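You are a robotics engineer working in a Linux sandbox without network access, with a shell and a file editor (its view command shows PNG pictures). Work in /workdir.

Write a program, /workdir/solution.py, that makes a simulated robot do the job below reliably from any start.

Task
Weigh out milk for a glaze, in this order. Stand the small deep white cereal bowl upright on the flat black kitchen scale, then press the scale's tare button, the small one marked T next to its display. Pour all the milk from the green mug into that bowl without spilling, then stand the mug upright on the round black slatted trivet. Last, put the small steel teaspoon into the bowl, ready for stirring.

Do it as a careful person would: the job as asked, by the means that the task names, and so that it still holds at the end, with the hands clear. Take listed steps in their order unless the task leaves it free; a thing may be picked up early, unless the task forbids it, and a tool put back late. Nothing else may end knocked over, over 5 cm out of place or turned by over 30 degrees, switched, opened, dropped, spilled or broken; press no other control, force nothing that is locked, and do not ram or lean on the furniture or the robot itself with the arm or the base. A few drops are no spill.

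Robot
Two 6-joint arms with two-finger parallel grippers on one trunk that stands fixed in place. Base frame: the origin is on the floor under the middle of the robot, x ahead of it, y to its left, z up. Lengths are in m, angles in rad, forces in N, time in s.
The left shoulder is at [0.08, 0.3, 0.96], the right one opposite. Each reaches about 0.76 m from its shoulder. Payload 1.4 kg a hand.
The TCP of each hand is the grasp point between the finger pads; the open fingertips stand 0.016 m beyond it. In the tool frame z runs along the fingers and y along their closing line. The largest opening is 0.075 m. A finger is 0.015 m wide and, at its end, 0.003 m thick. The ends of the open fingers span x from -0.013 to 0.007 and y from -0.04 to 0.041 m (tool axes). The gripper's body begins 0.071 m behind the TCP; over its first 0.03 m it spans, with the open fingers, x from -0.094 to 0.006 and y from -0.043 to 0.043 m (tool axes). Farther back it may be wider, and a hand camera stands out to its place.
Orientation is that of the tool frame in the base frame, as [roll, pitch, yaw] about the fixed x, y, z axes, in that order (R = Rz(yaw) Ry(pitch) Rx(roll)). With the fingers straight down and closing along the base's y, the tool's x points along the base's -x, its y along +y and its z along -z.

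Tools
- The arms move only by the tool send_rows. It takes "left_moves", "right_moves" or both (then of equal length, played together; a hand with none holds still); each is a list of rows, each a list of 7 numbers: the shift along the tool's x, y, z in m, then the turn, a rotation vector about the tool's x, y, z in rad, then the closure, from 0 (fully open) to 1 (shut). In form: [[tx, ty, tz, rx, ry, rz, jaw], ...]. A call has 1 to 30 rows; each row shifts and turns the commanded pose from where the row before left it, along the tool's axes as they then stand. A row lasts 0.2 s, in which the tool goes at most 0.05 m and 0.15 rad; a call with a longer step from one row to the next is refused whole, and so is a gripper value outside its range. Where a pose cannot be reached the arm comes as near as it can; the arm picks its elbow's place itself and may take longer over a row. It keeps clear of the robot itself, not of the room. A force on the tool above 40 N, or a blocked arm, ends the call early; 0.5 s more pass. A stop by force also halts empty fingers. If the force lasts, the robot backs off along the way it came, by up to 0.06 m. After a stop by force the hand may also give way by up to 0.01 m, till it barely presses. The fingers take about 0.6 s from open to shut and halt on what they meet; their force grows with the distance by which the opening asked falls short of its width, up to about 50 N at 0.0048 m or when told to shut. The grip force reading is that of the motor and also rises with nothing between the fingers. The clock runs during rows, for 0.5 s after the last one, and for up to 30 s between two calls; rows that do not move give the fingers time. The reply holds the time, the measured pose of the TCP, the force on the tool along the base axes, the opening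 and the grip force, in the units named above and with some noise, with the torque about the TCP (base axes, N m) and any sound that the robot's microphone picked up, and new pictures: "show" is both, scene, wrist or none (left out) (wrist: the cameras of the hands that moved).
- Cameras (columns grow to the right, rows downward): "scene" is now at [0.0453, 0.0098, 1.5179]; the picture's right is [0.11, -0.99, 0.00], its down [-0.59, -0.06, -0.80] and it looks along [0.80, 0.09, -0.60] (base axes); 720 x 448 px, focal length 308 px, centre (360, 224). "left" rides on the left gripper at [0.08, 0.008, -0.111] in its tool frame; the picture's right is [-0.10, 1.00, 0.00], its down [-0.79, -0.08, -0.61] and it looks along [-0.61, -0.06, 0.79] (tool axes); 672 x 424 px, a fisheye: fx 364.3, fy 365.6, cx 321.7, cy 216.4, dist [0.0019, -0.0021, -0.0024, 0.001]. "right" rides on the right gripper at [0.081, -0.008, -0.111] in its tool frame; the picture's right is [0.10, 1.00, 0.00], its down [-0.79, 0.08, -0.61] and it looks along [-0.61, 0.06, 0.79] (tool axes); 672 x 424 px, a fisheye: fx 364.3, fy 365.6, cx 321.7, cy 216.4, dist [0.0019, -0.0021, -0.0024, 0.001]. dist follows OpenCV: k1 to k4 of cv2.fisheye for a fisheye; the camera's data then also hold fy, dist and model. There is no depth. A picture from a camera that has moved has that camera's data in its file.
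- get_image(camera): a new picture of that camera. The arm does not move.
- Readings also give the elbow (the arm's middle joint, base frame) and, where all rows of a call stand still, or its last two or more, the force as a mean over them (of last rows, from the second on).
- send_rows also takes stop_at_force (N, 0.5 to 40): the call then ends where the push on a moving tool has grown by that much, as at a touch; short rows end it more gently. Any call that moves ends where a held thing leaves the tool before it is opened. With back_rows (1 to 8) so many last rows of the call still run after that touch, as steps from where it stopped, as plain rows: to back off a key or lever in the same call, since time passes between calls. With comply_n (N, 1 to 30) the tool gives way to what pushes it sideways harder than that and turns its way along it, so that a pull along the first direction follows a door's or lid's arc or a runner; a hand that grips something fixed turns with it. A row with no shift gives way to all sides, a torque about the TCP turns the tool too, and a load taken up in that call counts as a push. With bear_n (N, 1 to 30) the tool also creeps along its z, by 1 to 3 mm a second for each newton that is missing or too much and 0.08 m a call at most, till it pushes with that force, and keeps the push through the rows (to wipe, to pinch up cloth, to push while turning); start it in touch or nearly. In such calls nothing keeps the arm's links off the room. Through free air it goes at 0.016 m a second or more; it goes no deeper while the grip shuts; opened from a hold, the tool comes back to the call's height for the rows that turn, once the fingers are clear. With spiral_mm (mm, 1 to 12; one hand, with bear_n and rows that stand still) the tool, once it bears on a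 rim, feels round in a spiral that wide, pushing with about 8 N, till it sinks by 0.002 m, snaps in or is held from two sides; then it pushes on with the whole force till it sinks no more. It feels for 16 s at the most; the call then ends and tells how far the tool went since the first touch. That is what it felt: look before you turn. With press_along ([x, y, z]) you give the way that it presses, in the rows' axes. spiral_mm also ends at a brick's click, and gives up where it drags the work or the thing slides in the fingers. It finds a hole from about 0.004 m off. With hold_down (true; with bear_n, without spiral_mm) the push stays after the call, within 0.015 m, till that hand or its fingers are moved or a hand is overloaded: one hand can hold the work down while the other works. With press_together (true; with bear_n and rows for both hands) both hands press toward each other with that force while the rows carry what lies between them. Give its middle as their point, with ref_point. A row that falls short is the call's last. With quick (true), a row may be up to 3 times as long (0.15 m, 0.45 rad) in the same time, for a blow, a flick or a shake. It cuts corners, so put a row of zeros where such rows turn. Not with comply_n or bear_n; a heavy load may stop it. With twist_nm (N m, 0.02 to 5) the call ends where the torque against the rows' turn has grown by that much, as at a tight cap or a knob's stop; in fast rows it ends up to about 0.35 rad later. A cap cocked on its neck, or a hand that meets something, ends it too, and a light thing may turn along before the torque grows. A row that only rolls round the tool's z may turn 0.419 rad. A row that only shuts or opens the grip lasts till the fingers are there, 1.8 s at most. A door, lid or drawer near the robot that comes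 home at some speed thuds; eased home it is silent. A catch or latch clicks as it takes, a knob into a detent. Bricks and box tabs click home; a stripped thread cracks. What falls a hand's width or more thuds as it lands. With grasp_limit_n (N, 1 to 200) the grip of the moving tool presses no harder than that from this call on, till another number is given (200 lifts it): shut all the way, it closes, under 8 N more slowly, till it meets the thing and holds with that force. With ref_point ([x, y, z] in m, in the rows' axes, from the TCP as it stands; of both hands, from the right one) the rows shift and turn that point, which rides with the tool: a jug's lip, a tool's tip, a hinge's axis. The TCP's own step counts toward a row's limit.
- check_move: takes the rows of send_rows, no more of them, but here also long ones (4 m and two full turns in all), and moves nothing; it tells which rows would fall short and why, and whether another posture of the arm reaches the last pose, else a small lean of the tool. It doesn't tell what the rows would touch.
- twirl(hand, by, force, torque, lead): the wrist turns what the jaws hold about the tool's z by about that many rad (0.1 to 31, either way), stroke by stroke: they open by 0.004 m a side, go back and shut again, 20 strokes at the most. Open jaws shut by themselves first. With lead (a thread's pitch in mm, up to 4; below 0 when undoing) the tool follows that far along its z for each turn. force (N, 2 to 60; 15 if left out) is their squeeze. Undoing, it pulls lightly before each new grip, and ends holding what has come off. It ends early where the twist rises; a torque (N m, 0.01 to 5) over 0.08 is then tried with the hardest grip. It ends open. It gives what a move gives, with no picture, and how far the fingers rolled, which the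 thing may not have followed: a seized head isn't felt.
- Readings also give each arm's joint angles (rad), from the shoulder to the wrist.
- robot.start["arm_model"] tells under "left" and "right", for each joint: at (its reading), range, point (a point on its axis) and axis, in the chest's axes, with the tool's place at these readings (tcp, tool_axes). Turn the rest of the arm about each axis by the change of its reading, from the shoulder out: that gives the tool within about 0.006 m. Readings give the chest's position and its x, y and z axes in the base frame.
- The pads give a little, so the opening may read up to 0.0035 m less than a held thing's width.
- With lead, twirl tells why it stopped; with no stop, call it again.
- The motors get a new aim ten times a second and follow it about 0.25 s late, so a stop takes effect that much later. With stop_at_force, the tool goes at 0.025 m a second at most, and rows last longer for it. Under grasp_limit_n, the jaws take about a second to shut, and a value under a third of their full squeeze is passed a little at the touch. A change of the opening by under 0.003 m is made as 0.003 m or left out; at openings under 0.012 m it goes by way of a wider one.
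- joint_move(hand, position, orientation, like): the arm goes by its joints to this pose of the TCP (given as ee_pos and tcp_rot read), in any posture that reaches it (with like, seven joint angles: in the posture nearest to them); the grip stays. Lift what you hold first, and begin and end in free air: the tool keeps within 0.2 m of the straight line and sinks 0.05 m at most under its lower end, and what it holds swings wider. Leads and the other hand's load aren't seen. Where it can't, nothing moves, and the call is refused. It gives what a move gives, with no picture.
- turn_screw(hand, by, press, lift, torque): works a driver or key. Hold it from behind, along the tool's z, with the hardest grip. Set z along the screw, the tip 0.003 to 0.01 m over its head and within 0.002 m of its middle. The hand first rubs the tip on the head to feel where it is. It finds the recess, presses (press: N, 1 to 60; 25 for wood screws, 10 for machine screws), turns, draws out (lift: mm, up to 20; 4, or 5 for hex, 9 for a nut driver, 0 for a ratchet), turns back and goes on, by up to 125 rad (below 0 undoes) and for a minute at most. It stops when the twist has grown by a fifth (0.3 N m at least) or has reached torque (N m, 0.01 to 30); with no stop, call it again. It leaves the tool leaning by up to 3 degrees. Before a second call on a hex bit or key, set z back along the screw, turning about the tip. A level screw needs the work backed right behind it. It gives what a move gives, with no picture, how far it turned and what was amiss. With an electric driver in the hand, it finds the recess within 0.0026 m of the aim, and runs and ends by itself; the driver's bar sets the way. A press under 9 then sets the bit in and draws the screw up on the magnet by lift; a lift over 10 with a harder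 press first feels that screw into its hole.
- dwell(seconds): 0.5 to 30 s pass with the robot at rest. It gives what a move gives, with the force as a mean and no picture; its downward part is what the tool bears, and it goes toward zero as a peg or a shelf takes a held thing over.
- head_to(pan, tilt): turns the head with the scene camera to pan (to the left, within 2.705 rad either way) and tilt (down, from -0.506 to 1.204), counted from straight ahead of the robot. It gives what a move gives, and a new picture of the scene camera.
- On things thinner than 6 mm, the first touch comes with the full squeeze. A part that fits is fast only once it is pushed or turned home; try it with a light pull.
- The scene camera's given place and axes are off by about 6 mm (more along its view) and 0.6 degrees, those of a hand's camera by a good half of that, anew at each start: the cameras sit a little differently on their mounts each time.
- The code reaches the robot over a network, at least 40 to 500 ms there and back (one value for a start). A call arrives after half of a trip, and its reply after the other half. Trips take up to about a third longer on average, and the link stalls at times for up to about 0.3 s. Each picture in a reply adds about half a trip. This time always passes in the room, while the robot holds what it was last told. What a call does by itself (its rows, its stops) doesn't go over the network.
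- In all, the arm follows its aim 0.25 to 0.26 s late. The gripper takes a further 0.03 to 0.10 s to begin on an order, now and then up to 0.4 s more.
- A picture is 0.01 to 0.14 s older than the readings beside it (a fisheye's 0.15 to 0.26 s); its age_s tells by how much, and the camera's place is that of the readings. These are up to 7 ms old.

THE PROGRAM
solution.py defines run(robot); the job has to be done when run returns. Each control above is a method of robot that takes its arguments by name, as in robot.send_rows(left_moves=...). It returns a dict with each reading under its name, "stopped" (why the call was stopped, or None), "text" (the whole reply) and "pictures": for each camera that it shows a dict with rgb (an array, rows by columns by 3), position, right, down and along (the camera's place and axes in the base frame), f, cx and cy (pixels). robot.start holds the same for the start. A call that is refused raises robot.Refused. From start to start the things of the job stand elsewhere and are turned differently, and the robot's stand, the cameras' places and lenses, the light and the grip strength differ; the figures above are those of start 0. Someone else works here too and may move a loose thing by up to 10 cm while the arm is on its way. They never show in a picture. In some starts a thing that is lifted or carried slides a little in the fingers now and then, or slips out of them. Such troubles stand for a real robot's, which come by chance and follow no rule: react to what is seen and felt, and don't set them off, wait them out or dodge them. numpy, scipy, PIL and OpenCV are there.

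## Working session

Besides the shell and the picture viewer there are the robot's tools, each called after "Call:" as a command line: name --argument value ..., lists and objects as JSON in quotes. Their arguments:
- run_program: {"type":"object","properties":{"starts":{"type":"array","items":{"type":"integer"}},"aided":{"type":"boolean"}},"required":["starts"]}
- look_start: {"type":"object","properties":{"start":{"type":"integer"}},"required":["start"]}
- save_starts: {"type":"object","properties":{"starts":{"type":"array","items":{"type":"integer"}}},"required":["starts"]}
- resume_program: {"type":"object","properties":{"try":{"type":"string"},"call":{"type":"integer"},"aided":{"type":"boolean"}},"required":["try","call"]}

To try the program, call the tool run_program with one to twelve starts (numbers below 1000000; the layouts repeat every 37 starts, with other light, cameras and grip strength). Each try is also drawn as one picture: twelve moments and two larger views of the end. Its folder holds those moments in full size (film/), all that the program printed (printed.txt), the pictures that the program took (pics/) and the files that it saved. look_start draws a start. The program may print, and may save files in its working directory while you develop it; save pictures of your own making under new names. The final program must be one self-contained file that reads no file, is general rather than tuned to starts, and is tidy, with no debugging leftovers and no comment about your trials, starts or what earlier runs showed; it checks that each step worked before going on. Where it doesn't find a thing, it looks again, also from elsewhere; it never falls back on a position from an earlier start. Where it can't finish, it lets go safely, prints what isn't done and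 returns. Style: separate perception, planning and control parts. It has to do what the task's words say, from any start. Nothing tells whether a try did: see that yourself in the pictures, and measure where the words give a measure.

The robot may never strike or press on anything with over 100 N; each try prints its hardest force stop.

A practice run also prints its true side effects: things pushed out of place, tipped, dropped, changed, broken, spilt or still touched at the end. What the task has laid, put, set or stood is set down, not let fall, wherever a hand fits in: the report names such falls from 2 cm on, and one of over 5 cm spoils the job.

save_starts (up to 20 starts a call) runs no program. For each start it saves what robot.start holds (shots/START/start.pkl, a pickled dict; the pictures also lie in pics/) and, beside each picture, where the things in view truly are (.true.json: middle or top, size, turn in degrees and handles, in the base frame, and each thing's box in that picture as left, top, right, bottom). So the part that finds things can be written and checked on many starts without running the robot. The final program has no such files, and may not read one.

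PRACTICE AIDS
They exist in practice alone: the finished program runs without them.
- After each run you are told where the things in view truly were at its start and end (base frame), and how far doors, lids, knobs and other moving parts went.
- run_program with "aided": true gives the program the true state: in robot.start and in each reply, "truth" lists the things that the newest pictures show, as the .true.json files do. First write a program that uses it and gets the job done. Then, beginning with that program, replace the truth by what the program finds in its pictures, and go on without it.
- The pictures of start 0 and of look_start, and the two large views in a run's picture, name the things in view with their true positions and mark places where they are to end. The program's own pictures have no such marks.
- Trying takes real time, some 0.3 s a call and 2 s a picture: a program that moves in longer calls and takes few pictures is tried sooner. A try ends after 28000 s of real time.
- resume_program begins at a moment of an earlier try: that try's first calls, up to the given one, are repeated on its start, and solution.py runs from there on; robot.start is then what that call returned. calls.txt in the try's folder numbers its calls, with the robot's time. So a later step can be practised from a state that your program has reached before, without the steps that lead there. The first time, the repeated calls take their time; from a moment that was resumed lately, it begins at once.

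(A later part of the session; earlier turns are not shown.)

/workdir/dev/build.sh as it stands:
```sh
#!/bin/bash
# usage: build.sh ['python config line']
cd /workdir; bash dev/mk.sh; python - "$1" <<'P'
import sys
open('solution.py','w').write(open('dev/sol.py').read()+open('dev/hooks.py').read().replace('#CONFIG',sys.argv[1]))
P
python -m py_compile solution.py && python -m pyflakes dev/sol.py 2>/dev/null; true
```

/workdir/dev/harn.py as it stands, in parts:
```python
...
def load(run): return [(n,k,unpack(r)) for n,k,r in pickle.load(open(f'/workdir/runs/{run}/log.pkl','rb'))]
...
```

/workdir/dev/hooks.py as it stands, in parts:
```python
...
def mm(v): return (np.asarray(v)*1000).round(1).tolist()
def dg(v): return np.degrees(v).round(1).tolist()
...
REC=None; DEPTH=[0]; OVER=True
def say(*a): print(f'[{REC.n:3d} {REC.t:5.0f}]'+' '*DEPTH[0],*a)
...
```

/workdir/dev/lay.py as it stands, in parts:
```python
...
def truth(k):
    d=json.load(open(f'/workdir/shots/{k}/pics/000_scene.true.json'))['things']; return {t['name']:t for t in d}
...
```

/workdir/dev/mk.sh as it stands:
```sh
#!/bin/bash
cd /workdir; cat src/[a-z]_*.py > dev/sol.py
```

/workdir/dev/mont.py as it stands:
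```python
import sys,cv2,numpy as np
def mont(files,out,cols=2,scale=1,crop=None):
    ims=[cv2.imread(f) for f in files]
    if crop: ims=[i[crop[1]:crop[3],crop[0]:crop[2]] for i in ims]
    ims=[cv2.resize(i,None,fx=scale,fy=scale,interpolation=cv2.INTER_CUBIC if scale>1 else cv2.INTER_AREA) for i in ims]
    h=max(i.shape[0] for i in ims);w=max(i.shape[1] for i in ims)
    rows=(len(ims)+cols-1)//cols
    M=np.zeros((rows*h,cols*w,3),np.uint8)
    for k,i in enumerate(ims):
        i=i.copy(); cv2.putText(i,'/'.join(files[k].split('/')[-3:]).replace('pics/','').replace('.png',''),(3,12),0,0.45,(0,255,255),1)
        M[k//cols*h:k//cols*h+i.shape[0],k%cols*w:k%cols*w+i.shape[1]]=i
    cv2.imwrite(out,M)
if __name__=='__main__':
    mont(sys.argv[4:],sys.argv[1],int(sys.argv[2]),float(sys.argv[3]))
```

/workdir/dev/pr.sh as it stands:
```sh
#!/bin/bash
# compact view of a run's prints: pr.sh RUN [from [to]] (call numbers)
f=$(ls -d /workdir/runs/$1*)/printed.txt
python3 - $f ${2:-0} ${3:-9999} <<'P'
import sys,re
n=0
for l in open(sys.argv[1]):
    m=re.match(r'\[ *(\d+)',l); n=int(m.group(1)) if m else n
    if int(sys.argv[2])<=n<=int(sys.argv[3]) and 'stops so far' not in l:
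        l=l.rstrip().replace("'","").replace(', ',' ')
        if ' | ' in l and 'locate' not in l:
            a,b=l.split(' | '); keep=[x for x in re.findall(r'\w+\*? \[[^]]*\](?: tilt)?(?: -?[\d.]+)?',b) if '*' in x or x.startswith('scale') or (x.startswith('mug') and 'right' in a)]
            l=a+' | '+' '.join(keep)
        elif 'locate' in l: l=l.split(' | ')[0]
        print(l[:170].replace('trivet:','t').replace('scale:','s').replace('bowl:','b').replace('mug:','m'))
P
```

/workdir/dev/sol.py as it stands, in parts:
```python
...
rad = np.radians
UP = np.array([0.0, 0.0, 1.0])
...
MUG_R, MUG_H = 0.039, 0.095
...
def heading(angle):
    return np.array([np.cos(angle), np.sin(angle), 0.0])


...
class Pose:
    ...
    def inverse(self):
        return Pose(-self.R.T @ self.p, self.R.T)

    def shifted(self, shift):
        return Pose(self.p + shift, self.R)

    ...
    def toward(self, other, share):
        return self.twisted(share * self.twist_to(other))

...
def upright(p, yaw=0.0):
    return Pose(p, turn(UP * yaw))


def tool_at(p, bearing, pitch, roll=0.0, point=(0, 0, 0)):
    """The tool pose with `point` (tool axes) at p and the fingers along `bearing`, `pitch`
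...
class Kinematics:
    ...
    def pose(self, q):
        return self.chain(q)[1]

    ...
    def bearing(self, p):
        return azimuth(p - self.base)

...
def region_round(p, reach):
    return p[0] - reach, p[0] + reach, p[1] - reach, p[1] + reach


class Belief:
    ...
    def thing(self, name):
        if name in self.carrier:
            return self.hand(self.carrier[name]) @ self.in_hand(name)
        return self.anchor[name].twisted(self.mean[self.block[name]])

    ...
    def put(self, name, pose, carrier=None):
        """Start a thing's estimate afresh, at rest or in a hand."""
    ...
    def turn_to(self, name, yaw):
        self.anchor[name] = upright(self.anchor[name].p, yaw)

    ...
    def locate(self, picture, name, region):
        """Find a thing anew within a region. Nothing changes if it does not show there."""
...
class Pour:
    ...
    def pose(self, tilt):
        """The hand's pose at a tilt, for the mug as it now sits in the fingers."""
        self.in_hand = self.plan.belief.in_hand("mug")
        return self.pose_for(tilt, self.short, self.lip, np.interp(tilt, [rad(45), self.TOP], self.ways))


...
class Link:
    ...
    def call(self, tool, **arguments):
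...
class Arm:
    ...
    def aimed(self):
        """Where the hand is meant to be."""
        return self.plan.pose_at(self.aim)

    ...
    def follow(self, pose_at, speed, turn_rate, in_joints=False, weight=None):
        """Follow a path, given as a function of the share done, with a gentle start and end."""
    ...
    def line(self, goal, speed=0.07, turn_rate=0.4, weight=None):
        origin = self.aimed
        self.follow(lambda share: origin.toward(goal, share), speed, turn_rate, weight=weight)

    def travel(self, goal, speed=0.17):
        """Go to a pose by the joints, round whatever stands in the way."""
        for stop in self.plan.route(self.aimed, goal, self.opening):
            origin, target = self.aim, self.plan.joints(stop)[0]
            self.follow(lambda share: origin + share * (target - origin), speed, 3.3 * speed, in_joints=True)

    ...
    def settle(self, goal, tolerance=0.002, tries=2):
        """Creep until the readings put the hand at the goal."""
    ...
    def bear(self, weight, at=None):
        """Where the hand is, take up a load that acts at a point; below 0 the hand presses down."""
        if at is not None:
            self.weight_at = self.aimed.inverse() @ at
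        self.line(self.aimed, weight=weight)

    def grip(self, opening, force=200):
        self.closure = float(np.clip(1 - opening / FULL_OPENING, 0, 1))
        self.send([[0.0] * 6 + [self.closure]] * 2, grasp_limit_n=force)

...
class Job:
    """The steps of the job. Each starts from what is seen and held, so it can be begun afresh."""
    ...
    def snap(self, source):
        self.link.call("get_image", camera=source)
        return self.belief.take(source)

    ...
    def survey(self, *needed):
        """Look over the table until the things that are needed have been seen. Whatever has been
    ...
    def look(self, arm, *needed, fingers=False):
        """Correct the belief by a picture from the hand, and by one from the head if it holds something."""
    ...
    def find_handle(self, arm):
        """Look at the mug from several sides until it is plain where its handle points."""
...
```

```bash
cd /workdir; cat src/f_job.py
```

```text
# ======================================================================================
# The job
# ======================================================================================

class Job:
    """The steps of the job. Each starts from what is seen and held, so it can be begun afresh."""

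    TRIES = 6
    WORKPLACE = (0.42, 0.92, -0.55, 0.65)
    HEAD_POSES = ((0.05, 0.78), (0.35, 0.66), (-0.25, 0.66))
    OPENING = {"bowl": BOWL_OPENING, "mug": HANDLE_OPENING, "spoon": SPOON_OPENING}
    HELD_BETWEEN = {"bowl": (0.003, 0.018), "mug": (0.007, 0.02), "spoon": (0.0006, 0.016)}
    ZERO_WIDTH = 0.535

    def __init__(self, robot):
        self.link = Link(robot)
        self.belief = Belief(self.link)
        self.left, self.right = self.arms = [Arm(side, self.link, self.belief) for side in SIDES]
        self.taken_from = {}
        self.pinch_depth = 0.009

    # ---- looking

    def snap(self, source):
        self.link.call("get_image", camera=source)
        return self.belief.take(source)

    def outlooks(self):
        """Pictures of the table from one place after another."""
        for pan, tilt in self.HEAD_POSES:
            self.link.call("head_to", pan=pan, tilt=tilt)
            yield self.belief.take("scene")
        self.link.call("head_to", pan=self.HEAD_POSES[0][0], tilt=self.HEAD_POSES[0][1])
        for arm in self.arms:
            if not self.belief.carried(arm.side):
                arm.travel(tool_at(arm.kinematics.base + [0.36, -0.13 * arm.kinematics.sign, 0.17], 0.0, rad(70)))
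                yield self.snap(arm.side)
                arm.park()

    def survey(self, *needed):
        """Look over the table until the things that are needed have been seen. Whatever has been
        moved is searched for near its last place first."""
        belief, seen = self.belief, set(self.belief.carrier)
        for picture in self.outlooks():
            supports = belief.update(picture)
            for name in (*OUTLINED, "spoon"):
                if name in seen or (supports.get(name) or 0) >= belief.SUPPORTED:
                    seen.add(name)
                elif name in needed or supports.get(name) is not None:
                    near = [region_round(belief.thing(name).p, 0.14)] if belief.knows(name) else []
                    if any(belief.locate(picture, name, region) for region in near + [self.WORKPLACE]):
                        seen.add(name)
            if seen.issuperset(needed):
                return
        raise Setback("cannot find the " + " and the ".join(sorted(set(needed) - seen)))

    def look(self, arm, *needed, fingers=False):
        """Correct the belief by a picture from the hand, and by one from the head if it holds something."""
        load = self.belief.carried(arm.side)
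        if load:
            self.check_hold(arm)
            self.belief.loosen(load)
        picture = self.snap(arm.side)
        if fingers:
            self.belief.fit_fingers(picture)
        supports = [self.belief.update(picture)]
        if load:
            supports.append(self.belief.update(self.snap("scene")))
        for name in needed:
            shown = [support[name] for support in supports if support[name] is not None]
            if shown and max(shown) < self.belief.SUPPORTED:
                raise Setback(f"the {name} is not where it was")
        return picture

    def view(self, arm, name, pitch, swing=0, roll=0, point=(0, 0, 0)):
        """Look at a point of a thing from close by (angles in degrees)."""
        arm.travel(arm.plan.viewpoint(self.belief.thing(name) @ point, rad(pitch), rad(swing), rad(roll)))
        return self.look(arm, name, fingers=True)

    def scale_shows_zero(self, arm):
        """Read the display with a free hand's camera, and take that hand away again."""
        for pitch, swing, roll in ((68, 0, 0), (50, -15, 60), (50, 15, -60)):
            width = display_width(self.belief, self.view(arm, "scale", pitch, swing, roll, DISPLAY_AT))
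            if width is not None:
                arm.park()
                return width < self.ZERO_WIDTH
        raise Setback("cannot read the scale's display")

    def spoon_lies_in_bowl(self):
        arm = self.left
        shows = any(steel_in_bowl(self.belief, self.view(arm, "bowl", *outlook, point=(0, 0, 0.05))) > 0.008
                    for outlook in ((50, -20, 70), (50, 20, -70)))
        arm.park()
        return shows

    def find_handle(self, arm):
        """Look at the mug from several sides until it is plain where its handle points."""
        votes = 0
        for count, outlook in enumerate(((45, 30, -75), (45, -30, 75), (55, 0, 0), (35, 50, -75), (35, -50, 75))):
            votes = votes + handle_votes(self.belief, self.view(arm, "mug", *outlook, point=(0, 0, 0.04)))
            if count and handle_yaw(votes) is not None:
                return self.belief.turn_to("mug", handle_yaw(votes))
        raise Setback("cannot see the mug's handle")

    def stands_on(self, name, base, within):
        offset = self.belief.thing(name).p - self.belief.thing(base).p
        return name not in self.belief.carrier and norm(offset[:2]) < within and offset[2] > 0.01

    # ---- handling

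    def holds(self, arm):
        load = self.belief.carried(arm.side)
        return load is not None and self.HELD_BETWEEN[load][0] < arm.opening < self.HELD_BETWEEN[load][1]

    def check_hold(self, arm):
        if not self.holds(arm):
            raise Setback(f"the {self.belief.carried(arm.side)} is not in the fingers")

    def reach_for(self, arm, name, grasp, opening):
        """Bring the open fingers round a thing, by a grasp that is given in the thing's frame."""
        def goal(share):
            return stood_off(self.belief.thing(name) @ grasp, share)

        arm.grip(opening)
        arm.travel(goal(1.0))
        arm.settle(goal(1.0), 0.004, 1)
        self.look(arm, name)
        arm.line(goal(0.22), speed=0.04)
        arm.settle(goal(0.22))
        self.look(arm, name)
        arm.line(goal(0.0), speed=0.015)
        arm.settle(goal(0.0), 0.0015)

    def lift(self, arm, name, weight):
        """Shut the fingers on a thing and raise it a little."""
        self.taken_from[name] = pose = self.belief.thing(name)
        arm.grip(0.0)
        self.belief.put(name, pose, arm.side)
        self.check_hold(arm)
        arm.bear(weight, at=pose.p + 0.04 * UP)
        arm.line(arm.aimed.shifted(0.03 * UP), speed=0.03)
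        for _ in range(2 if weight else 0):
            arm.bear(arm.weigh())
        self.check_hold(arm)

    def set_down(self, arm, name, spot, *base):
        """Stand the held thing on a spot, which is given as a function of the belief."""
        self.look(arm, *base)
        yaw = plan_set_down(arm.plan, name, spot())

        def goal(height):
            return upright(spot() + height * UP, yaw) @ self.belief.in_hand(name).inverse()

        arm.carry(goal(0.02))
        self.look(arm, *base)
        arm.line(goal(0.008), speed=0.03)
        arm.line(goal(-0.003), speed=0.015)
        self.let_go(arm, self.OPENING[name])
        self.withdraw(arm)

    def let_go(self, arm, opening):
        """Hand the load over to what lies under it, and open the fingers."""
        load = self.belief.carried(arm.side)
        if load:
            pose = self.belief.thing(load)
            self.belief.put(load, upright(np.r_[pose.p[:2], self.belief.height_under(pose.p)], pose.yaw))
        if arm.weight:
            arm.bear(0.0)
        arm.grip(opening)

    def withdraw(self, arm):
        arm.line(stood_off(arm.aimed), speed=0.04)
        arm.park()
        arm.grip(FULL_OPENING)

    def turn_mug(self, arm, pitches):
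        """Pinch the mug's body and turn it on the table, with most of its weight taken off."""
        pinch, goal = plan_mug_turn(arm.plan, pitches, self.pinch_depth)
        self.reach_for(arm, "mug", pinch, FULL_OPENING)
        mug, hand = self.belief.thing("mug"), arm.aimed
        try:
            arm.grip(0.066, force=40)
            if arm.opening < 0.0738:
                raise Setback("the pinch on the mug is too shallow")
            arm.bear(2.2, at=mug.p + 0.04 * UP)
            arm.follow(lambda share: mug.toward(goal, share) @ mug.inverse() @ hand, 0.035, 0.28)
        except Setback:
            self.pinch_depth = max(self.pinch_depth - 0.002, 0.003)
            raise
        self.belief.put("mug", goal)
        self.let_go(arm, FULL_OPENING)
        arm.line(stood_off(arm.aimed), speed=0.03)

    def take_mug(self, pitches):
        """Take the mug by its handle, after turning it as often as that asks."""
        arm = self.right
        for _ in range(6):
            self.find_handle(arm)
            mug = self.belief.thing("mug")
            grasp = plan_handle_grasp(arm.plan, mug, pitches, skews=sorted(range(-32, 33, 8), key=abs))
            if grasp:
                self.reach_for(arm, "mug", grasp, HANDLE_OPENING)
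                for opening in (0.033, 0.027, 0.021, 0.015):
                    arm.grip(opening)
                if self.belief.locate(self.snap(arm.side), "mug", region_round(mug.p, 0.05)):
                    self.belief.turn_to("mug", azimuth(arm.pose.p - self.belief.thing("mug").p))
                return self.lift(arm, "mug", 3.5)
            self.turn_mug(arm, pitches)
        raise Setback("the mug's handle does not come round")

    # ---- the steps

    def stand_bowl(self):
        arm = self.left
        if not self.holds(arm):
            self.survey(*OUTLINED, "spoon")
            if self.stands_on("bowl", "scale", 0.045):
                return
            self.view(arm, "scale", 60)
            self.view(arm, "bowl", 65, -15, -50)
            self.reach_for(arm, "bowl", plan_bowl_grasp(arm.plan, bowl_spot(self.belief)), BOWL_OPENING)
            self.lift(arm, "bowl", 3.0)
        self.set_down(arm, "bowl", lambda: bowl_spot(self.belief), "scale")
        self.survey("bowl", "scale")
        if not self.stands_on("bowl", "scale", 0.045):
            raise Setback("the bowl does not stand on the scale")

    def press_tare(self):
        side, press = plan_press([arm.plan for arm in self.arms])
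        arm = self.arms[SIDES.index(side)]

        def above(height):
            return (self.belief.thing("scale") @ press).shifted(height * UP)

        self.view(arm, "scale", 55, 0, -60, DISPLAY_AT)
        arm.grip(0.0)
        arm.travel(stood_off(above(0.01), 0.7))
        self.look(arm, "scale")
        arm.line(above(0.012), speed=0.03)
        arm.settle(above(0.012))
        self.look(arm, "scale")
        arm.settle(above(0.01))
        self.link.sounds.clear()
        arm.line(above(-0.003), speed=0.02)
        for force in (1.5, 3.0, 4.5):
            if not any("click" in sound for sound in self.link.sounds):
                arm.bear(-force, at=arm.aimed @ FINGERTIP)
        arm.line(stood_off(above(0.003)), speed=0.03, weight=0.0)
        if not self.scale_shows_zero(arm):
            raise Setback("the scale does not show zero")
        arm.grip(FULL_OPENING)

    def pour_milk(self):
        arm = self.right
        if not self.holds(arm):
            self.survey("bowl", "mug")
            self.take_mug(pouring_pitches(arm.plan))
        self.look(arm, "bowl")
        pour, beside = Pour(arm.plan, self.belief.in_hand("mug")), arm.aimed
        arm.carry(pour.pose(0.0))
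        for tilt in (0, 22, 40):
            arm.line(pour.pose(rad(tilt)), speed=0.04, turn_rate=0.25, weight=arm.weigh())
            if tilt != 22:
                self.look(arm, "bowl")
        for tilt in np.linspace(rad(40), Pour.TOP, 10)[1:]:
            arm.line(pour.pose(tilt), speed=0.04, turn_rate=0.12, weight=arm.weigh())
        for tilt in (Pour.TOP - rad(8), Pour.TOP) * 2:
            self.link.call("dwell", seconds=1.0)
            arm.line(pour.pose(tilt), turn_rate=0.7)
        self.link.call("dwell", seconds=2.0)
        self.look(arm)
        emptied = self.belief.thing("mug").tilt > rad(105)
        for tilt in (90, 65, 40, 20, 0):
            arm.line(pour.pose(rad(tilt)), speed=0.06)
        arm.carry(beside)
        if self.scale_shows_zero(self.left) or not emptied:
            raise Setback("the milk has not all gone into the bowl")

    def stand_mug(self):
        arm = self.right
        if not self.holds(arm):
            self.survey("mug", "trivet")
            if self.stands_on("mug", "trivet", 0.04):
                return
            self.take_mug(HANDLE_PITCHES)
        self.set_down(arm, "mug", lambda: self.belief.thing("trivet") @ (TRIVET_H * UP), "trivet")
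        self.survey("mug", "trivet")
        if not self.stands_on("mug", "trivet", 0.04):
            raise Setback("the mug does not stand on the trivet")

    def take_spoon(self):
        arm = self.left
        self.survey("spoon", "bowl")
        grasp, spoon = plan_spoon_grasp(arm.plan), self.belief.thing("spoon")
        arm.travel(spoon @ grasp.shifted([0.04, 0, 0.045]))
        if not self.belief.locate(self.look(arm, fingers=True), "spoon", region_round(spoon.p, 0.075)):
            raise Setback("the spoon is not where it was")
        goal = self.belief.thing("spoon") @ plan_spoon_grasp(arm.plan)

        def on_table(opening, height=0.0):
            return goal.shifted((abs(goal.R[2, 1]) * opening / 2 + height) * UP)

        arm.grip(SPOON_OPENING)
        arm.line(on_table(SPOON_OPENING, 0.014), speed=0.05)
        arm.settle(on_table(SPOON_OPENING, 0.014))
        arm.line(on_table(SPOON_OPENING, -0.003), speed=0.02)
        arm.bear(-2.0, at=goal.p)
        for opening in (0.022, 0.014):
            arm.grip(opening)
            arm.line(on_table(opening - 0.006, -0.003), speed=0.02)
        self.lift(arm, "spoon", 0.0)

    def lay_spoon(self):
        arm = self.left
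        if not self.holds(arm):
            if "spoon" in self.taken_from and self.spoon_lies_in_bowl():
                return
            self.take_spoon()
        rest = plan_spoon_rest(arm.plan)

        def above(height):
            return (self.belief.thing("bowl") @ rest).shifted(height * UP)

        arm.travel(above(0.075), speed=0.1)
        self.look(arm, "bowl")
        arm.line(above(0.028), speed=0.04)
        arm.settle(above(0.028), 0.003)
        self.look(arm, "bowl")
        arm.line(above(0.0), speed=0.02)
        self.let_go(arm, SPOON_RELEASE)
        self.belief.forget("spoon")
        arm.line(arm.aimed.shifted(-0.04 * arm.aimed.R[:, 2]), speed=0.02)
        if not self.spoon_lies_in_bowl():
            raise Setback("the spoon does not lie in the bowl")

    # ---- going through with it

    def recover(self):
        """Take empty hands out of the way, and see how things now stand."""
        for arm in self.arms:
            load = self.belief.carried(arm.side)
            if self.holds(arm):
                arm.line(arm.aimed.shifted(0.01 * UP), speed=0.03)
            elif not arm.parked:
                arm.weight = 0.0
                self.let_go(arm, self.OPENING[load] if load else FULL_OPENING if arm.opening > 0.055 else arm.opening)
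                self.withdraw(arm)
        self.survey()

    def attempt(self, step):
        """Try a step until it has worked; returns whether it has."""
        for count in range(self.TRIES):
            try:
                if count:
                    self.recover()
                step()
                return True
            except Setback as setback:
                print(f"Setback: {setback}.")
        return False

    def give_up(self):
        """Put what is held back where it was taken from, and take the hands away."""
        for arm in self.arms:
            if self.holds(arm):
                load = self.belief.carried(arm.side)
                self.set_down(arm, load, lambda: self.taken_from[load].p)

    def begin(self):
        for arm in self.arms:
            arm.park()

    def do(self):
        steps = [("move the arms out of view", self.begin),
                 ("stand the bowl on the scale", self.stand_bowl),
                 ("press tare", self.press_tare),
                 ("pour the milk into the bowl", self.pour_milk),
                 ("stand the mug on the trivet", self.stand_mug),
                 ("put the teaspoon into the bowl", self.lay_spoon)]
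        while steps and self.attempt(steps[0][1]):
            steps.pop(0)
        if steps:
            self.attempt(self.give_up)
            self.attempt(self.recover)
            print("Not done: " + "; ".join(name for name, _ in steps) + ".")


def run(robot):
    Job(robot).do()
```

```bash
cd /workdir/dev; cat t_rim.py; cat lay.py; cat t_plan.py; ls ../runs
```

```text
from lay import *
def wall_pinch(bearing,side,pitch,depth):
    chord=depth/np.tan(pitch)+0.015*np.sin(pitch); r=(MUG_R+np.sqrt((MUG_R-.004)**2-(chord/2)**2))/2
    return tool_at((MUG_H-depth)*UP+side*r*heading(bearing+np.pi/2)+(depth/np.tan(pitch)-chord/2)*heading(bearing),bearing,pitch,point=(0.003,0,0.017))
for k in range(37):
    B,T=world(k); R=Planner('right',B); L=Planner('left',B); spot=bowl_spot(B); B.put('bowl',upright(spot)); m=B.thing('mug'); b=R.kinematics.bearing(m.p)
    ps=pouring_pitches(R); g=plan_handle_grasp(R,m,ps,sorted(range(-32,33,8),key=abs))
    o=[]
    for pitch in (35,28,22,16,12):
        best=max((min(R.margin(P),R.margin(P.shifted(.018*UP))),sw,s) for s in (1,-1) for sw in range(-40,41,5) for P in [upright(m.p)@wall_pinch(b+rad(sw),s,rad(pitch),.011)])
        o.append('%d:%d(%d)'%(pitch,1000*best[0],best[1]*best[2]))
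    P=upright(m.p)@body_pinch(b,rad(16),.009)
    print(k,'d %.3f'%R.kinematics.distance(m.p),'left d %.3f'%L.kinematics.distance(m.p),'bowl %.3f'%R.kinematics.distance(spot),'handle %4d'%np.degrees(wrap(m.yaw-b-np.pi)),'OK  ' if g else 'turn',*o,'body16 %d'%(1000*R.margin(P)))
from harn import *
import json
class Fake:
    Refused=ValueError
    def __init__(s,st): s.start=st
def truth(k):
    d=json.load(open(f'/workdir/shots/{k}/pics/000_scene.true.json'))['things']; return {t['name']:t for t in d}
def start(k): return pickle.load(open(f'/workdir/shots/{k}/start.pkl','rb'))
def world(k):
    T=truth(k); B=Belief(Link(Fake(start(k))))
    for n in NM:
        if NM[n] in T: B.put(n,tpose(T[NM[n]]))
    return B,T
from lay import *
import sys,time
for k in map(int,sys.argv[1:]) if sys.argv[1:] else range(37):
    B,T=world(k); L,R=Planner('left',B),Planner('right',B); t0=time.time(); o=[k]
    try:
        spot=bowl_spot(B); g=plan_bowl_grasp(L,spot); o+=['bowl pitch',int(np.degrees(np.arcsin(-g.R[2,2])))]
        B.put('bowl',upright(spot)); p=B.thing('scale')@plan_press(L)
        ps=pouring_pitches(R); po=Pour(R,handle_grasp(ps[0]).inverse()); o+=['r',round(R.kinematics.distance(spot),3),len(ps),mm(po.margin)]
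        for i in range(6):
            m=B.thing('mug'); g=plan_handle_grasp(R,m,ps,sorted(range(-32,33,8),key=abs))
            if g: o+=['HANDLE',int(round(np.degrees(wrap(azimuth(g.R[:,2])-np.pi)))),int(round(np.degrees(np.arcsin(-g.R[2,2]))))]; break
            pin,goal=plan_mug_turn(R,ps,0.009); o+=['T(%d,%d,%d)'%(round(np.degrees(np.arcsin(-pin.R[2,2]))),round(np.degrees(wrap(goal.yaw-m.yaw))),1000*norm(goal.p-m.p))]; B.put('mug',goal)
        B.put('mug',B.thing('trivet').shifted(.018*UP))
        g=plan_spoon_grasp(L)
        B.forget('spoon'); B.anchor['spoon']=g.inverse(); B.carrier['spoon']='left'
        r=B.thing('bowl')@plan_spoon_rest(L); s=r@g.inverse(); 
    except Setback as e: o+=['FAIL',str(e)]
    print(*o,'%.0fs'%(time.time()-t0),flush=True)
003_start4
004_start4
005_start4
006_start14
006_start7
007_start14
008_start14
009_start14
009_start7
010_start7
011_start14
012_start14
013_start7
014_start7
015_start7
016_start7
017_start7
018_start0
018_start14
018_start19
018_start30
019_start30
020_start30
021_start30
022_start30
023_start30
024_start30
025_start30
```

```bash
cd /workdir/dev; OMP_NUM_THREADS=1 timeout 500 python t_rim.py 2>&1 | tail -40
```

```text
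0 d 0.644 left d 0.701 bowl 0.757 handle  148 turn 35:29(15) 28:55(15) 22:75(10) 16:89(10) 12:94(10) body16 123
1 d 0.578 left d 0.664 bowl 0.740 handle  173 turn 35:88(15) 28:115(10) 22:135(10) 16:151(10) 12:146(25) body16 147
2 d 0.754 left d 0.866 bowl 0.719 handle  140 turn 35:-71(15) 28:-46(15) 22:-28(10) 16:-15(10) 12:-11(10) body16 16
3 d 0.697 left d 0.826 bowl 0.654 handle   55 OK   35:-18(15) 28:7(15) 22:25(10) 16:39(10) 12:44(10) body16 72
4 d 0.706 left d 0.815 bowl 0.717 handle   77 turn 35:-27(15) 28:-1(15) 22:16(10) 16:30(10) 12:34(10) body16 63
5 d 0.750 left d 0.783 bowl 0.740 handle  -22 OK   35:-67(15) 28:-42(15) 22:-24(10) 16:-11(10) 12:-7(10) body16 20
6 d 0.682 left d 0.687 bowl 0.757 handle   80 turn 35:-5(15) 28:20(15) 22:39(10) 16:53(10) 12:57(10) body16 86
7 d 0.662 left d 0.678 bowl 0.740 handle   -3 OK   35:13(15) 28:39(15) 22:58(10) 16:73(10) 12:78(10) body16 106
8 d 0.705 left d 0.762 bowl 0.740 handle  166 turn 35:-25(15) 28:0(15) 22:18(10) 16:31(10) 12:36(10) body16 64
9 d 0.717 left d 0.762 bowl 0.740 handle  -21 OK   35:-36(15) 28:-11(15) 22:6(10) 16:20(10) 12:24(10) body16 52
10 d 0.709 left d 0.820 bowl 0.710 handle   14 OK   35:-29(15) 28:-4(15) 22:14(10) 16:28(10) 12:32(10) body16 60
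11 d 0.723 left d 0.720 bowl 0.763 handle -117 turn 35:-42(15) 28:-17(15) 22:1(10) 16:14(10) 12:18(10) body16 47
12 d 0.608 left d 0.741 bowl 0.697 handle  179 turn 35:62(15) 28:88(15) 22:108(10) 16:124(10) 12:129(10) body16 155
13 d 0.511 left d 0.622 bowl 0.722 handle  169 turn 35:145(15) 28:164(-5) 22:158(-15) 16:145(-15) 12:137(-20) body16 110
14 d 0.679 left d 0.774 bowl 0.740 handle  176 turn 35:-2(15) 28:23(15) 22:42(10) 16:56(10) 12:60(10) body16 89
15 d 0.671 left d 0.737 bowl 0.740 handle  164 turn 35:5(15) 28:30(15) 22:49(10) 16:64(10) 12:68(10) body16 97
16 d 0.693 left d 0.768 bowl 0.740 handle  164 turn 35:-14(15) 28:10(15) 22:29(10) 16:43(10) 12:47(10) body16 76
17 d 0.635 left d 0.604 bowl 0.769 handle  149 turn 35:38(15) 28:64(15) 22:83(10) 16:98(10) 12:103(10) body16 132
18 d 0.707 left d 0.778 bowl 0.746 handle -168 turn 35:-27(15) 28:-2(15) 22:16(10) 16:30(10) 12:34(10) body16 62
19 d 0.768 left d 0.836 bowl 0.740 handle -103 turn 35:-84(15) 28:-59(15) 22:-41(10) 16:-28(10) 12:-24(10) body16 3
20 d 0.728 left d 0.715 bowl 0.744 handle  -23 OK   35:-46(15) 28:-21(15) 22:-3(10) 16:10(10) 12:14(10) body16 42
21 d 0.701 left d 0.715 bowl 0.753 handle  161 turn 35:-22(15) 28:2(15) 22:21(10) 16:35(10) 12:39(10) body16 68
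22 d 0.613 left d 0.721 bowl 0.681 handle  173 turn 35:57(15) 28:83(15) 22:103(10) 16:118(10) 12:123(10) body16 152
23 d 0.651 left d 0.682 bowl 0.740 handle  169 turn 35:23(15) 28:49(15) 22:68(10) 16:83(10) 12:88(10) body16 116
24 d 0.584 left d 0.717 bowl 0.705 handle  -21 OK   35:83(15) 28:109(10) 22:130(10) 16:146(10) 12:145(25) body16 149
25 d 0.573 left d 0.640 bowl 0.740 handle -104 turn 35:92(15) 28:119(10) 22:140(10) 16:156(10) 12:145(25) body16 146
26 d 0.739 left d 0.832 bowl 0.719 handle   82 turn 35:-56(15) 28:-32(15) 22:-13(10) 16:0(10) 12:3(10) body16 31
27 d 0.706 left d 0.757 bowl 0.740 handle  -24 OK   35:-27(15) 28:-1(15) 22:16(10) 16:30(10) 12:34(10) body16 63
28 d 0.533 left d 0.625 bowl 0.740 handle  -38 OK   35:126(15) 28:154(10) 22:163(-5) 16:158(-15) 12:141(-20) body16 124
29 d 0.716 left d 0.764 bowl 0.754 handle  -15 OK   35:-36(15) 28:-10(15) 22:7(10) 16:21(10) 12:25(10) body16 53
30 d 0.749 left d 0.758 bowl 0.771 handle   34 OK   35:-66(15) 28:-42(15) 22:-23(10) 16:-10(10) 12:-6(10) body16 21
31 d 0.665 left d 0.775 bowl 0.705 handle   70 OK   35:10(15) 28:36(15) 22:55(10) 16:69(10) 12:74(10) body16 102
32 d 0.598 left d 0.632 bowl 0.760 handle   49 OK   35:71(15) 28:97(15) 22:117(10) 16:133(10) 12:138(10) body16 152
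33 d 0.627 left d 0.671 bowl 0.740 handle  158 turn 35:45(15) 28:71(15) 22:90(10) 16:105(10) 12:111(10) body16 139
34 d 0.759 left d 0.832 bowl 0.740 handle  176 turn 35:-76(15) 28:-51(15) 22:-33(10) 16:-20(10) 12:-16(10) body16 11
35 d 0.662 left d 0.701 bowl 0.750 handle  -22 OK   35:13(15) 28:38(15) 22:57(10) 16:72(10) 12:77(10) body16 105
36 d 0.748 left d 0.917 bowl 0.719 handle -175 turn 35:-66(15) 28:-41(15) 22:-23(10) 16:-9(10) 12:-5(10) body16 22
```

```bash
cd /workdir; ls runs/018_start14 | head -80 | tr '\n' ' '; echo; ls runs/018_start0 | grep ck; ls runs/018_start19 | grep ck; dev/pr.sh 018_start14 50 130 | head -150; python - <<'P'
import json
print(json.load(open('/workdir/shots/14/pics/000_scene.true.json'))['things'])
P
```

```text
calls.txt ck_000_begin.pkl ck_004_stand_bowl.pkl ck_036_press_tare.pkl ck_050_pour_milk.pkl ck_072_pour_milk.pkl ck_093_pour_milk.pkl ck_115_pour_milk.pkl film film.png log.pkl ov_005.jpg ov_007.jpg ov_010.jpg ov_013.jpg ov_016.jpg ov_023.jpg ov_024.jpg ov_026.jpg ov_027.jpg ov_036.jpg ov_038.jpg ov_041.jpg ov_043.jpg ov_047.jpg ov_051.jpg ov_053.jpg ov_056.jpg ov_060.jpg ov_062.jpg ov_072.jpg ov_073.jpg ov_075.jpg ov_078.jpg ov_081.jpg ov_083.jpg ov_093.jpg ov_094.jpg ov_096.jpg ov_099.jpg ov_102.jpg ov_105.jpg ov_115.jpg ov_116.jpg ov_118.jpg ov_121.jpg ov_124.jpg ov_126.jpg ov_136.jpg pics printed.txt solution.py 
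ck_000_begin.pkl
ck_004_stand_bowl.pkl
ck_041_press_tare.pkl
ck_057_pour_milk.pkl
ck_082_pour_milk.pkl
ck_105_pour_milk.pkl
ck_192_stand_mug.pkl
ck_207_lay_spoon.pkl
ck_000_begin.pkl
ck_004_stand_bowl.pkl
ck_035_press_tare.pkl
ck_050_pour_milk.pkl
ck_098_pour_milk.pkl
ck_183_stand_mug.pkl
ck_187_stand_mug.pkl
ck_191_stand_mug.pkl
ck_195_stand_mug.pkl
[ 50   100] ===== pour_milk
[ 50   100] survey bowl mug
[ 51   102]  scene {s 0.78 t 0.88 b 0.91 m 0.79} | scale [1.3 -3.1] -0.0
[ 51   102] pouring_pitches [30.0 27.0 24.0 35.0 21.0] (0.4s)
[ 51   102] take_mug [0.524 0.471 0.419 0.611 0.367]
[ 51   102]  find_handle right
[ 51   102]   view right mug 45 30 -75
[ 53   108]    right {s 0.91 t 1.0 b 1.0 m 0.88} hand [-0.6 -9.0 -7.0] 2.3 | scale [1.2 -3.1] -0.1 mug [0.7 -3.2] 158.3
[ 53   108]   view right mug 45 -30 75
[ 56   116]    right {t 0.9 m 0.76} hand [-1.8 4.4 0.1] 0.7 | scale [0.7 -4.8] -0.2 mug [-0.2 -5.0] 158.3
[ 56   116]   handle_yaw 12.1 max 11.9 at 12.0 (0.0s)
[ 56   116]   handle_yaw 12.1 max 11.9 at 12.0 (0.0s)
[ 56   116]  turn_mug right [0.524 0.471 0.419 0.611 0.367]
[ 56   116]   plan_mug_turn pitch 22.0 turn -10.0 move [-116.3 45.7 0.0] (0.9s)
[ 56   116]   reach_for right mug [-28.9 0.0 85.2] 0.075
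[ 60   126]    right {m 1.0} hand [-2.7 1.5 0.4] 0.1 | scale [0.7 -4.9] -0.2 mug [-0.5 -5.2] 0.1
[ 62   128]    right {m 1.0} hand [0.2 -0.0 -0.3] 0.1 | scale [0.8 -4.8] -0.2 mug [-0.3 -5.0] 0.1
[ 63   131]    lag right [1.2 -0.2 8.1] [-0.0 -0.5 -0.5 0.4 0.0 -0.2] lead [-0.2 0.8 -0.6 0.5 -0.2 -0.3]
[ 65   133]    -> pitch 22.0 off [-7.5 0.1 -0.3] 1.4
Setback: the pinch on the mug is too shallow.
[ 66   135] recover
[ 67   136]  withdraw right
[ 68   138]   lag right [-2.3 0.9 -10.4] [0.2 0.4 0.9 -0.2 0.4 0.4] lead [0.2 -0.4 1.1 0.1 0.4 0.5]
[ 71   145]  survey
[ 72   146]   scene {s 0.8 t 0.86 b 0.92 m 0.76} | scale [0.7 -4.8] -0.2
[ 72   146] ===== pour_milk
[ 72   146] survey bowl mug
[ 73   148]  scene {s 0.81 t 0.86 b 0.92 m 0.75} | scale [0.7 -4.9] -0.2
[ 73   148] pouring_pitches [30.0 27.0 24.0 35.0 21.0] (0.4s)
[ 73   148] take_mug [0.524 0.471 0.419 0.611 0.367]
[ 73   148]  find_handle right
[ 73   148]   view right mug 45 30 -75
[ 75   154]    right {s 0.96 t 1.0 b 1.0 m 0.82} hand [-0.1 -0.3 0.2] 0.2 | scale [0.7 -5.0] -0.2 mug [-1.4 -4.8] -0.9
[ 75   154]   view right mug 45 -30 75
[ 78   164]    right {t 0.84 m 0.76} hand [0.0 -0.4 -0.8] 0.2 | scale [0.7 -5.1] -0.2 mug [-1.4 -5.0] -0.9
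[ 78   164]   handle_yaw 12.8 max 9.5 at 14.0 (0.0s)
[ 78   164]   handle_yaw 12.8 max 9.5 at 14.0 (0.0s)
[ 78   164]  turn_mug right [0.524 0.471 0.419 0.611 0.367]
[ 78   164]   plan_mug_turn pitch 22.0 turn -10.0 move [-116.3 45.8 0.0] (0.8s)
[ 78   164]   reach_for right mug [-26.9 0.0 85.2] 0.075
[ 81   171]    right {m 1.0} hand [-2.2 1.3 -0.5] 0.1 | scale [0.6 -5.4] -0.2 mug [-1.7 -5.3] -0.2
[ 83   174]    right {m 1.0} hand [-0.6 -0.6 0.6] 0.1 | scale [0.4 -5.8] -0.3 mug [-1.9 -5.7] -0.2
[ 84   176]    lag right [1.2 0.9 8.8] [0.1 -0.6 -0.3 -0.1 0.3 -0.1] lead [-0.2 0.8 -0.6 0.5 -0.3 -0.3]
[ 86   179]    -> pitch 22.0 off [-7.8 0.3 -0.1] 1.6
Setback: the pinch on the mug is too shallow.
[ 87   180] recover
[ 88   182]  withdraw right
[ 89   184]   lag right [-0.3 0.4 -10.6] [0.1 0.8 0.6 -0.4 -0.1 -0.1] lead [0.1 -0.4 1.2 -0.2 0.2 0.1]
[ 92   191]  survey
[ 93   192]   scene {s 0.8 t 0.84 b 0.94 m 0.75} | scale [0.4 -5.8] -0.3
[ 93   192] ===== pour_milk
[ 93   192] survey bowl mug
[ 94   194]  scene {s 0.81 t 0.84 b 0.94 m 0.74} | scale [0.4 -5.9] -0.3
[ 94   194] pouring_pitches [30.0 27.0 24.0 35.0 21.0] (0.4s)
[ 94   194] take_mug [0.524 0.471 0.419 0.611 0.367]
[ 94   194]  find_handle right
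[ 94   194]   view right mug 45 30 -75
[ 96   200]    right {s 0.97 t 1.0 b 1.0 m 0.78} hand [0.1 -0.3 0.0] 0.2 | scale [0.4 -6.0] -0.3 mug [-1.9 -5.9] -0.2
[ 96   200]   view right mug 45 -30 75
[ 99   209]    right {t 0.79 m 0.71} hand [-0.0 -0.5 -0.9] 0.2 | scale [0.4 -6.1] -0.3 mug [-1.9 -6.0] -0.2
[ 99   209]   handle_yaw 12.9 max 9.7 at 14.0 (0.0s)
[ 99   209]   handle_yaw 12.9 max 9.7 at 14.0 (0.0s)
[ 99   209]  turn_mug right [0.524 0.471 0.419 0.611 0.367]
[ 99   209]   plan_mug_turn pitch 22.0 turn -10.0 move [-116.3 45.9 0.0] (0.8s)
[ 99   209]   reach_for right mug [-24.9 0.0 85.2] 0.075
[102   217]    right {m 1.0} hand [-1.7 1.4 0.1] 0.1 | scale [0.3 -6.3] -0.3 mug [-2.1 -6.2] -0.1
[105   221]    right {m 1.0} hand [-0.1 -1.1 0.2] 0.1 | scale [0.3 -6.5] -0.3 mug [-3.0 -6.4] -0.1
[106   223]    lag right [1.1 1.9 9.9] [0.1 -0.5 -0.6 0.3 0.0 -0.1] lead [0.1 1.0 -0.6 0.6 0.2 0.0]
[108   226]    -> pitch 22.0 off [-9.2 0.8 0.7] 2.1
Setback: the pinch on the mug is too shallow.
[109   227] recover
[110   229]  withdraw right
[111   231]   lag right [-1.6 -0.8 -11.1] [-0.0 0.6 0.8 -0.1 0.2 0.2] lead [0.0 -0.4 1.5 -0.1 0.2 0.4]
[114   238]  survey
[115   240]   scene {s 0.83 t 0.84 b 0.92 m 0.74} | scale [0.3 -6.5] -0.3
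[115   240] ===== pour_milk
[115   240] survey bowl mug
[116   241]  scene {s 0.83 t 0.86 b 0.92 m 0.72} | scale [0.3 -6.5] -0.3
[116   241] pouring_pitches [30.0 27.0 24.0 35.0 21.0] (0.4s)
[116   241] take_mug [0.524 0.471 0.419 0.611 0.367]
[116   241]  find_handle right
[116   241]   view right mug 45 30 -75
[118   247]    right {s 0.95 t 1.0 b 1.0 m 0.78} hand [0.0 0.0 -0.3] 0.2 | scale [0.3 -6.7] -0.3 mug [-2.9 -6.5] -0.1
[118   247]   view right mug 45 -30 75
[121   256]    right {t 0.74 m 0.71} hand [-0.3 -0.6 -1.4] 0.1 | scale [0.3 -6.6] -0.3 mug [-2.9 -6.5] -0.1
[121   256]   handle_yaw 12.8 max 9.7 at 14.0 (0.0s)
[121   256]   handle_yaw 12.8 max 9.7 at 14.0 (0.0s)
[121   256]  turn_mug right [0.524 0.471 0.419 0.611 0.367]
[121   256]   plan_mug_turn pitch 22.0 turn -10.0 move [-116.2 46.0 0.0] (0.9s)
[121   256]   reach_for right mug [-22.9 0.0 85.2] 0.075
[124   264]    right {m 1.0} hand [-1.7 1.0 -0.1] 0.1 | scale [0.2 -6.8] -0.3 mug [-3.1 -6.7] -0.2
[126   267]    right {m 1.0} hand [-0.5 -0.7 -0.1] 0.1 | scale [0.2 -6.9] -0.3 mug [-4.0 -6.8] -0.2
[127   270]    lag right [1.9 0.3 9.6] [0.1 -0.5 -0.3 -0.4 0.1 -0.2] lead [-0.1 0.8 -0.6 0.5 -0.1 -0.2]
[129   272]    -> pitch 22.0 off [-8.5 0.0 -0.4] 1.5
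Setback: the pinch on the mug is too shallow.
[130   274] give_up
[130   274] recover
[{'name': 'cereal bowl', 'centre': [0.627, 0.37, 0.914], 'size': [0.15, 0.148, 0.068], 'yaw': -12.0, 'tilt': 0, 'foot_top_z': [0.88, 0.948], 'box': [164, 142, 237, 197]}, {'name': 'kitchen scale', 'centre': [0.674, 0.14, 0.889], 'size': [0.17, 0.22, 0.018], 'yaw': -95.0, 'tilt': 0, 'foot_top_z': [0.88, 0.898], 'box': [265, 138, 353, 210]}, {'name': 'kitchen scale tare button', 'centre': [0.584, 0.092, 0.899], 'handles': [[0.584, 0.092, 0.901]], 'moves': 'slides', 'axis': [0.0, 0.0, -1.0], 'now': -0.0, 'shut_open': [0.0, 0.002], 'box': [324, 196, 332, 203]}, {'name': 'mug', 'centre': [0.732, -0.111, 0.927], 'size': [0.116, 0.078, 0.095], 'yaw': 12.0, 'tilt': 0, 'foot_top_z': [0.88, 0.975], 'handles': [[0.784, -0.1, 0.935]], 'box': [403, 124, 442, 178]}, {'name': 'trivet', 'centre': [0.551, -0.23, 0.889], 'size': [0.18, 0.18, 0.018], 'yaw': 0.0, 'tilt': 0, 'foot_top_z': [0.88, 0.898], 'box': [435, 187, 521, 254]}, {'name': 'teaspoon', 'centre': [0.491, 0.18, 0.887], 'size': [0.14, 0.029, 0.014], 'yaw': 90.0, 'tilt': 0, 'foot_top_z': [0.88, 0.894], 'handles': [[0.491, 0.161, 0.887]], 'box': [247, 228, 315, 240]}]
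```

```bash
cd /workdir; python dev/mont.py /tmp/m.jpg 2 1 runs/018_start14/ov_053.jpg runs/018_start14/ov_056.jpg runs/018_start14/ov_060.jpg runs/018_start14/ov_062.jpg; echo ok
```

```text
ok
```

View /tmp/m.jpg

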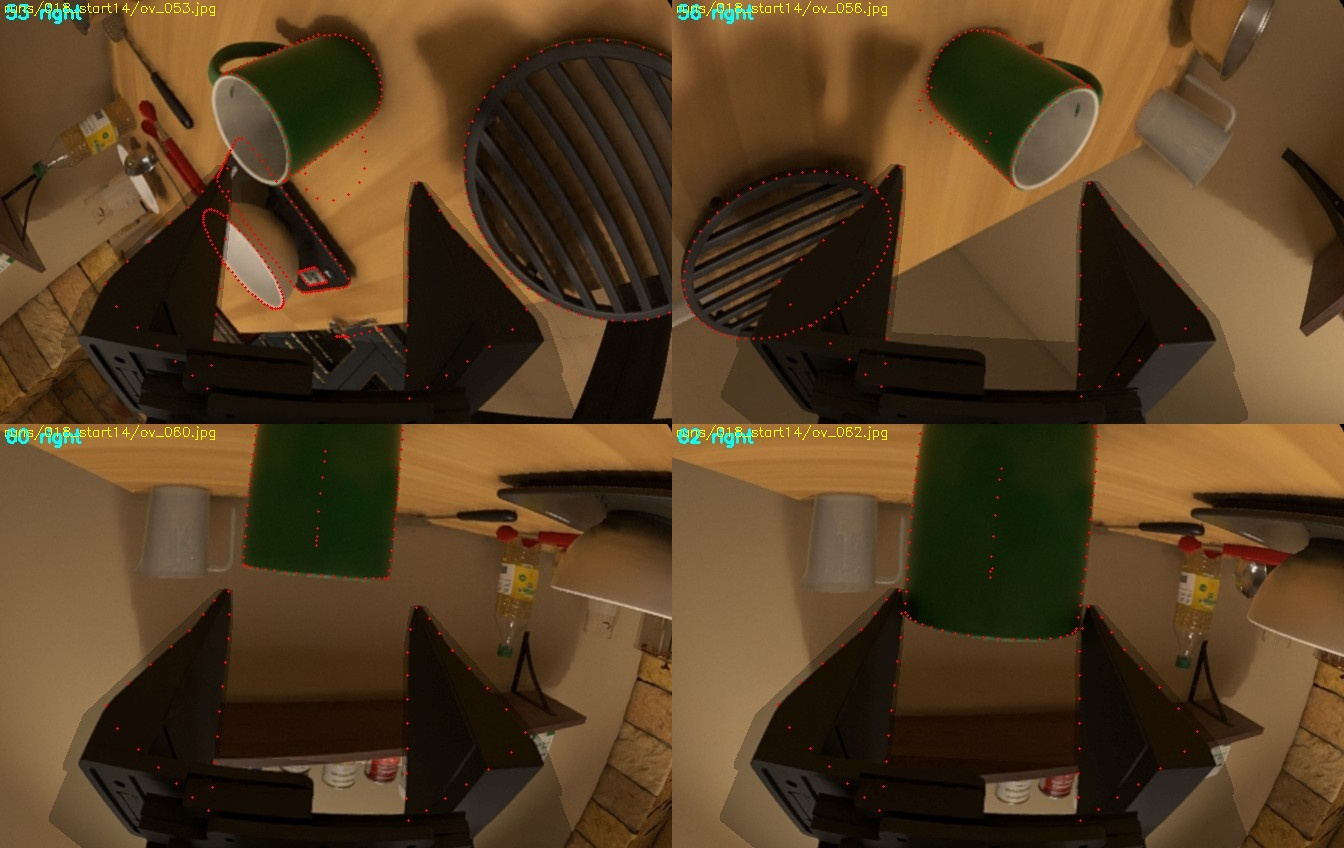

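```bash
cd /workdir; cat > dev/p_wall.py <<'P'
def wall_pinch(bearing,side,pitch,depth,ahead=0.0):
    chord=depth/np.tan(pitch)+0.015*np.sin(pitch); r=(MUG_R+np.sqrt((MUG_R-.004)**2-(chord/2)**2))/2
    return tool_at((MUG_H-depth)*UP+side*r*heading(bearing+np.pi/2)+(depth/np.tan(pitch)-chord/2+ahead)*heading(bearing),bearing,pitch,point=(0.003,0,0.017))
def probe(self):
    arm=self.right; B=self.belief
    def tr(tag,pic=True):
        if pic: self.link.call('get_image',camera='scene')
        t=REC.truth['mug']; say('   ',tag,'open',mm(arm.opening),'force',self.link.reply['right_finger_force'],'mug',t['centre'],t['yaw'],'tilt',t['tilt'],t['foot_top_z'],'hand-aim',mm(arm.pose.p-arm.aimed.p))
    self.survey('bowl','mug'); self.find_handle(arm)
    for k,(pitch,depth,force,ahead) in enumerate(CASES):
      try:
        say('CASE',pitch,depth,force,ahead)
        m=B.thing('mug'); b=arm.kinematics.bearing(m.p)
        g=wall_pinch(b+rad(10)-m.yaw,1,rad(pitch),depth/1000,ahead/1000)
        goal=lambda h:(B.thing('mug')@g).shifted(h*UP)
        arm.grip(0.036)
        arm.travel(goal(0.03).shifted(-0.02*heading(b))); arm.settle(goal(0.03).shifted(-0.02*heading(b)),0.004,1)
        B.locate(self.snap('right'),'mug',region_round(m.p,0.05)); B.turn_to('mug',m.yaw)
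        arm.line(goal(0.02),speed=0.03); arm.settle(goal(0.02)); self.look(arm,'mug')
        arm.line(goal(0.0),speed=0.015); arm.settle(goal(0.0),0.0015)
        say('    off',mm(arm.pose.p-goal(0).p)); tr('before')
        mug,hand=B.thing('mug'),arm.aimed
        for o in (0.026,0.018): arm.grip(o)
        arm.grip(0.0,force=force); tr('shut'); self.snap('right')
        arm.bear(2.5,at=mug.p+0.04*UP); tr('borne')
        sg=1 if k%2==0 else -1
        to=upright(mug.p-sg*0.025*heading(b),mug.yaw-sg*rad(20)) if sg>0 else upright(mug.p+0.015*heading(b),mug.yaw-rad(10))
        arm.follow(lambda share: mug.toward(to, share) @ mug.inverse() @ hand, 0.035, 0.28); tr('moved'); say('    wanted',mm(to.p+0.019*heading(to.yaw)),dg(to.yaw))
        arm.bear(0.0); arm.grip(0.036); tr('open'); B.put('mug',to)
        arm.line(arm.aimed.shifted(0.03*UP),speed=0.03)
      except Setback as e:
        say('SETBACK',e); arm.weight=0; arm.grip(0.036); arm.line(arm.aimed.shifted(0.03*UP),speed=0.03)
Job.pour_milk=probe
UNTIL='pour_milk'; Job.TRIES=1; Job.give_up=Job.recover=lambda s:None
P
dev/build.sh "RESUME='/workdir/runs/018_start14/ck_050_pour_milk.pkl'; CASES=[(28,12,200,0),(28,12,25,0),(22,11,200,0),(22,8,25,0),(16,9,200,0),(16,7,25,0),(22,9,25,-6),(16,7,25,-8)]
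$(cat dev/p_wall.py)"
```

```text
(no output)
```

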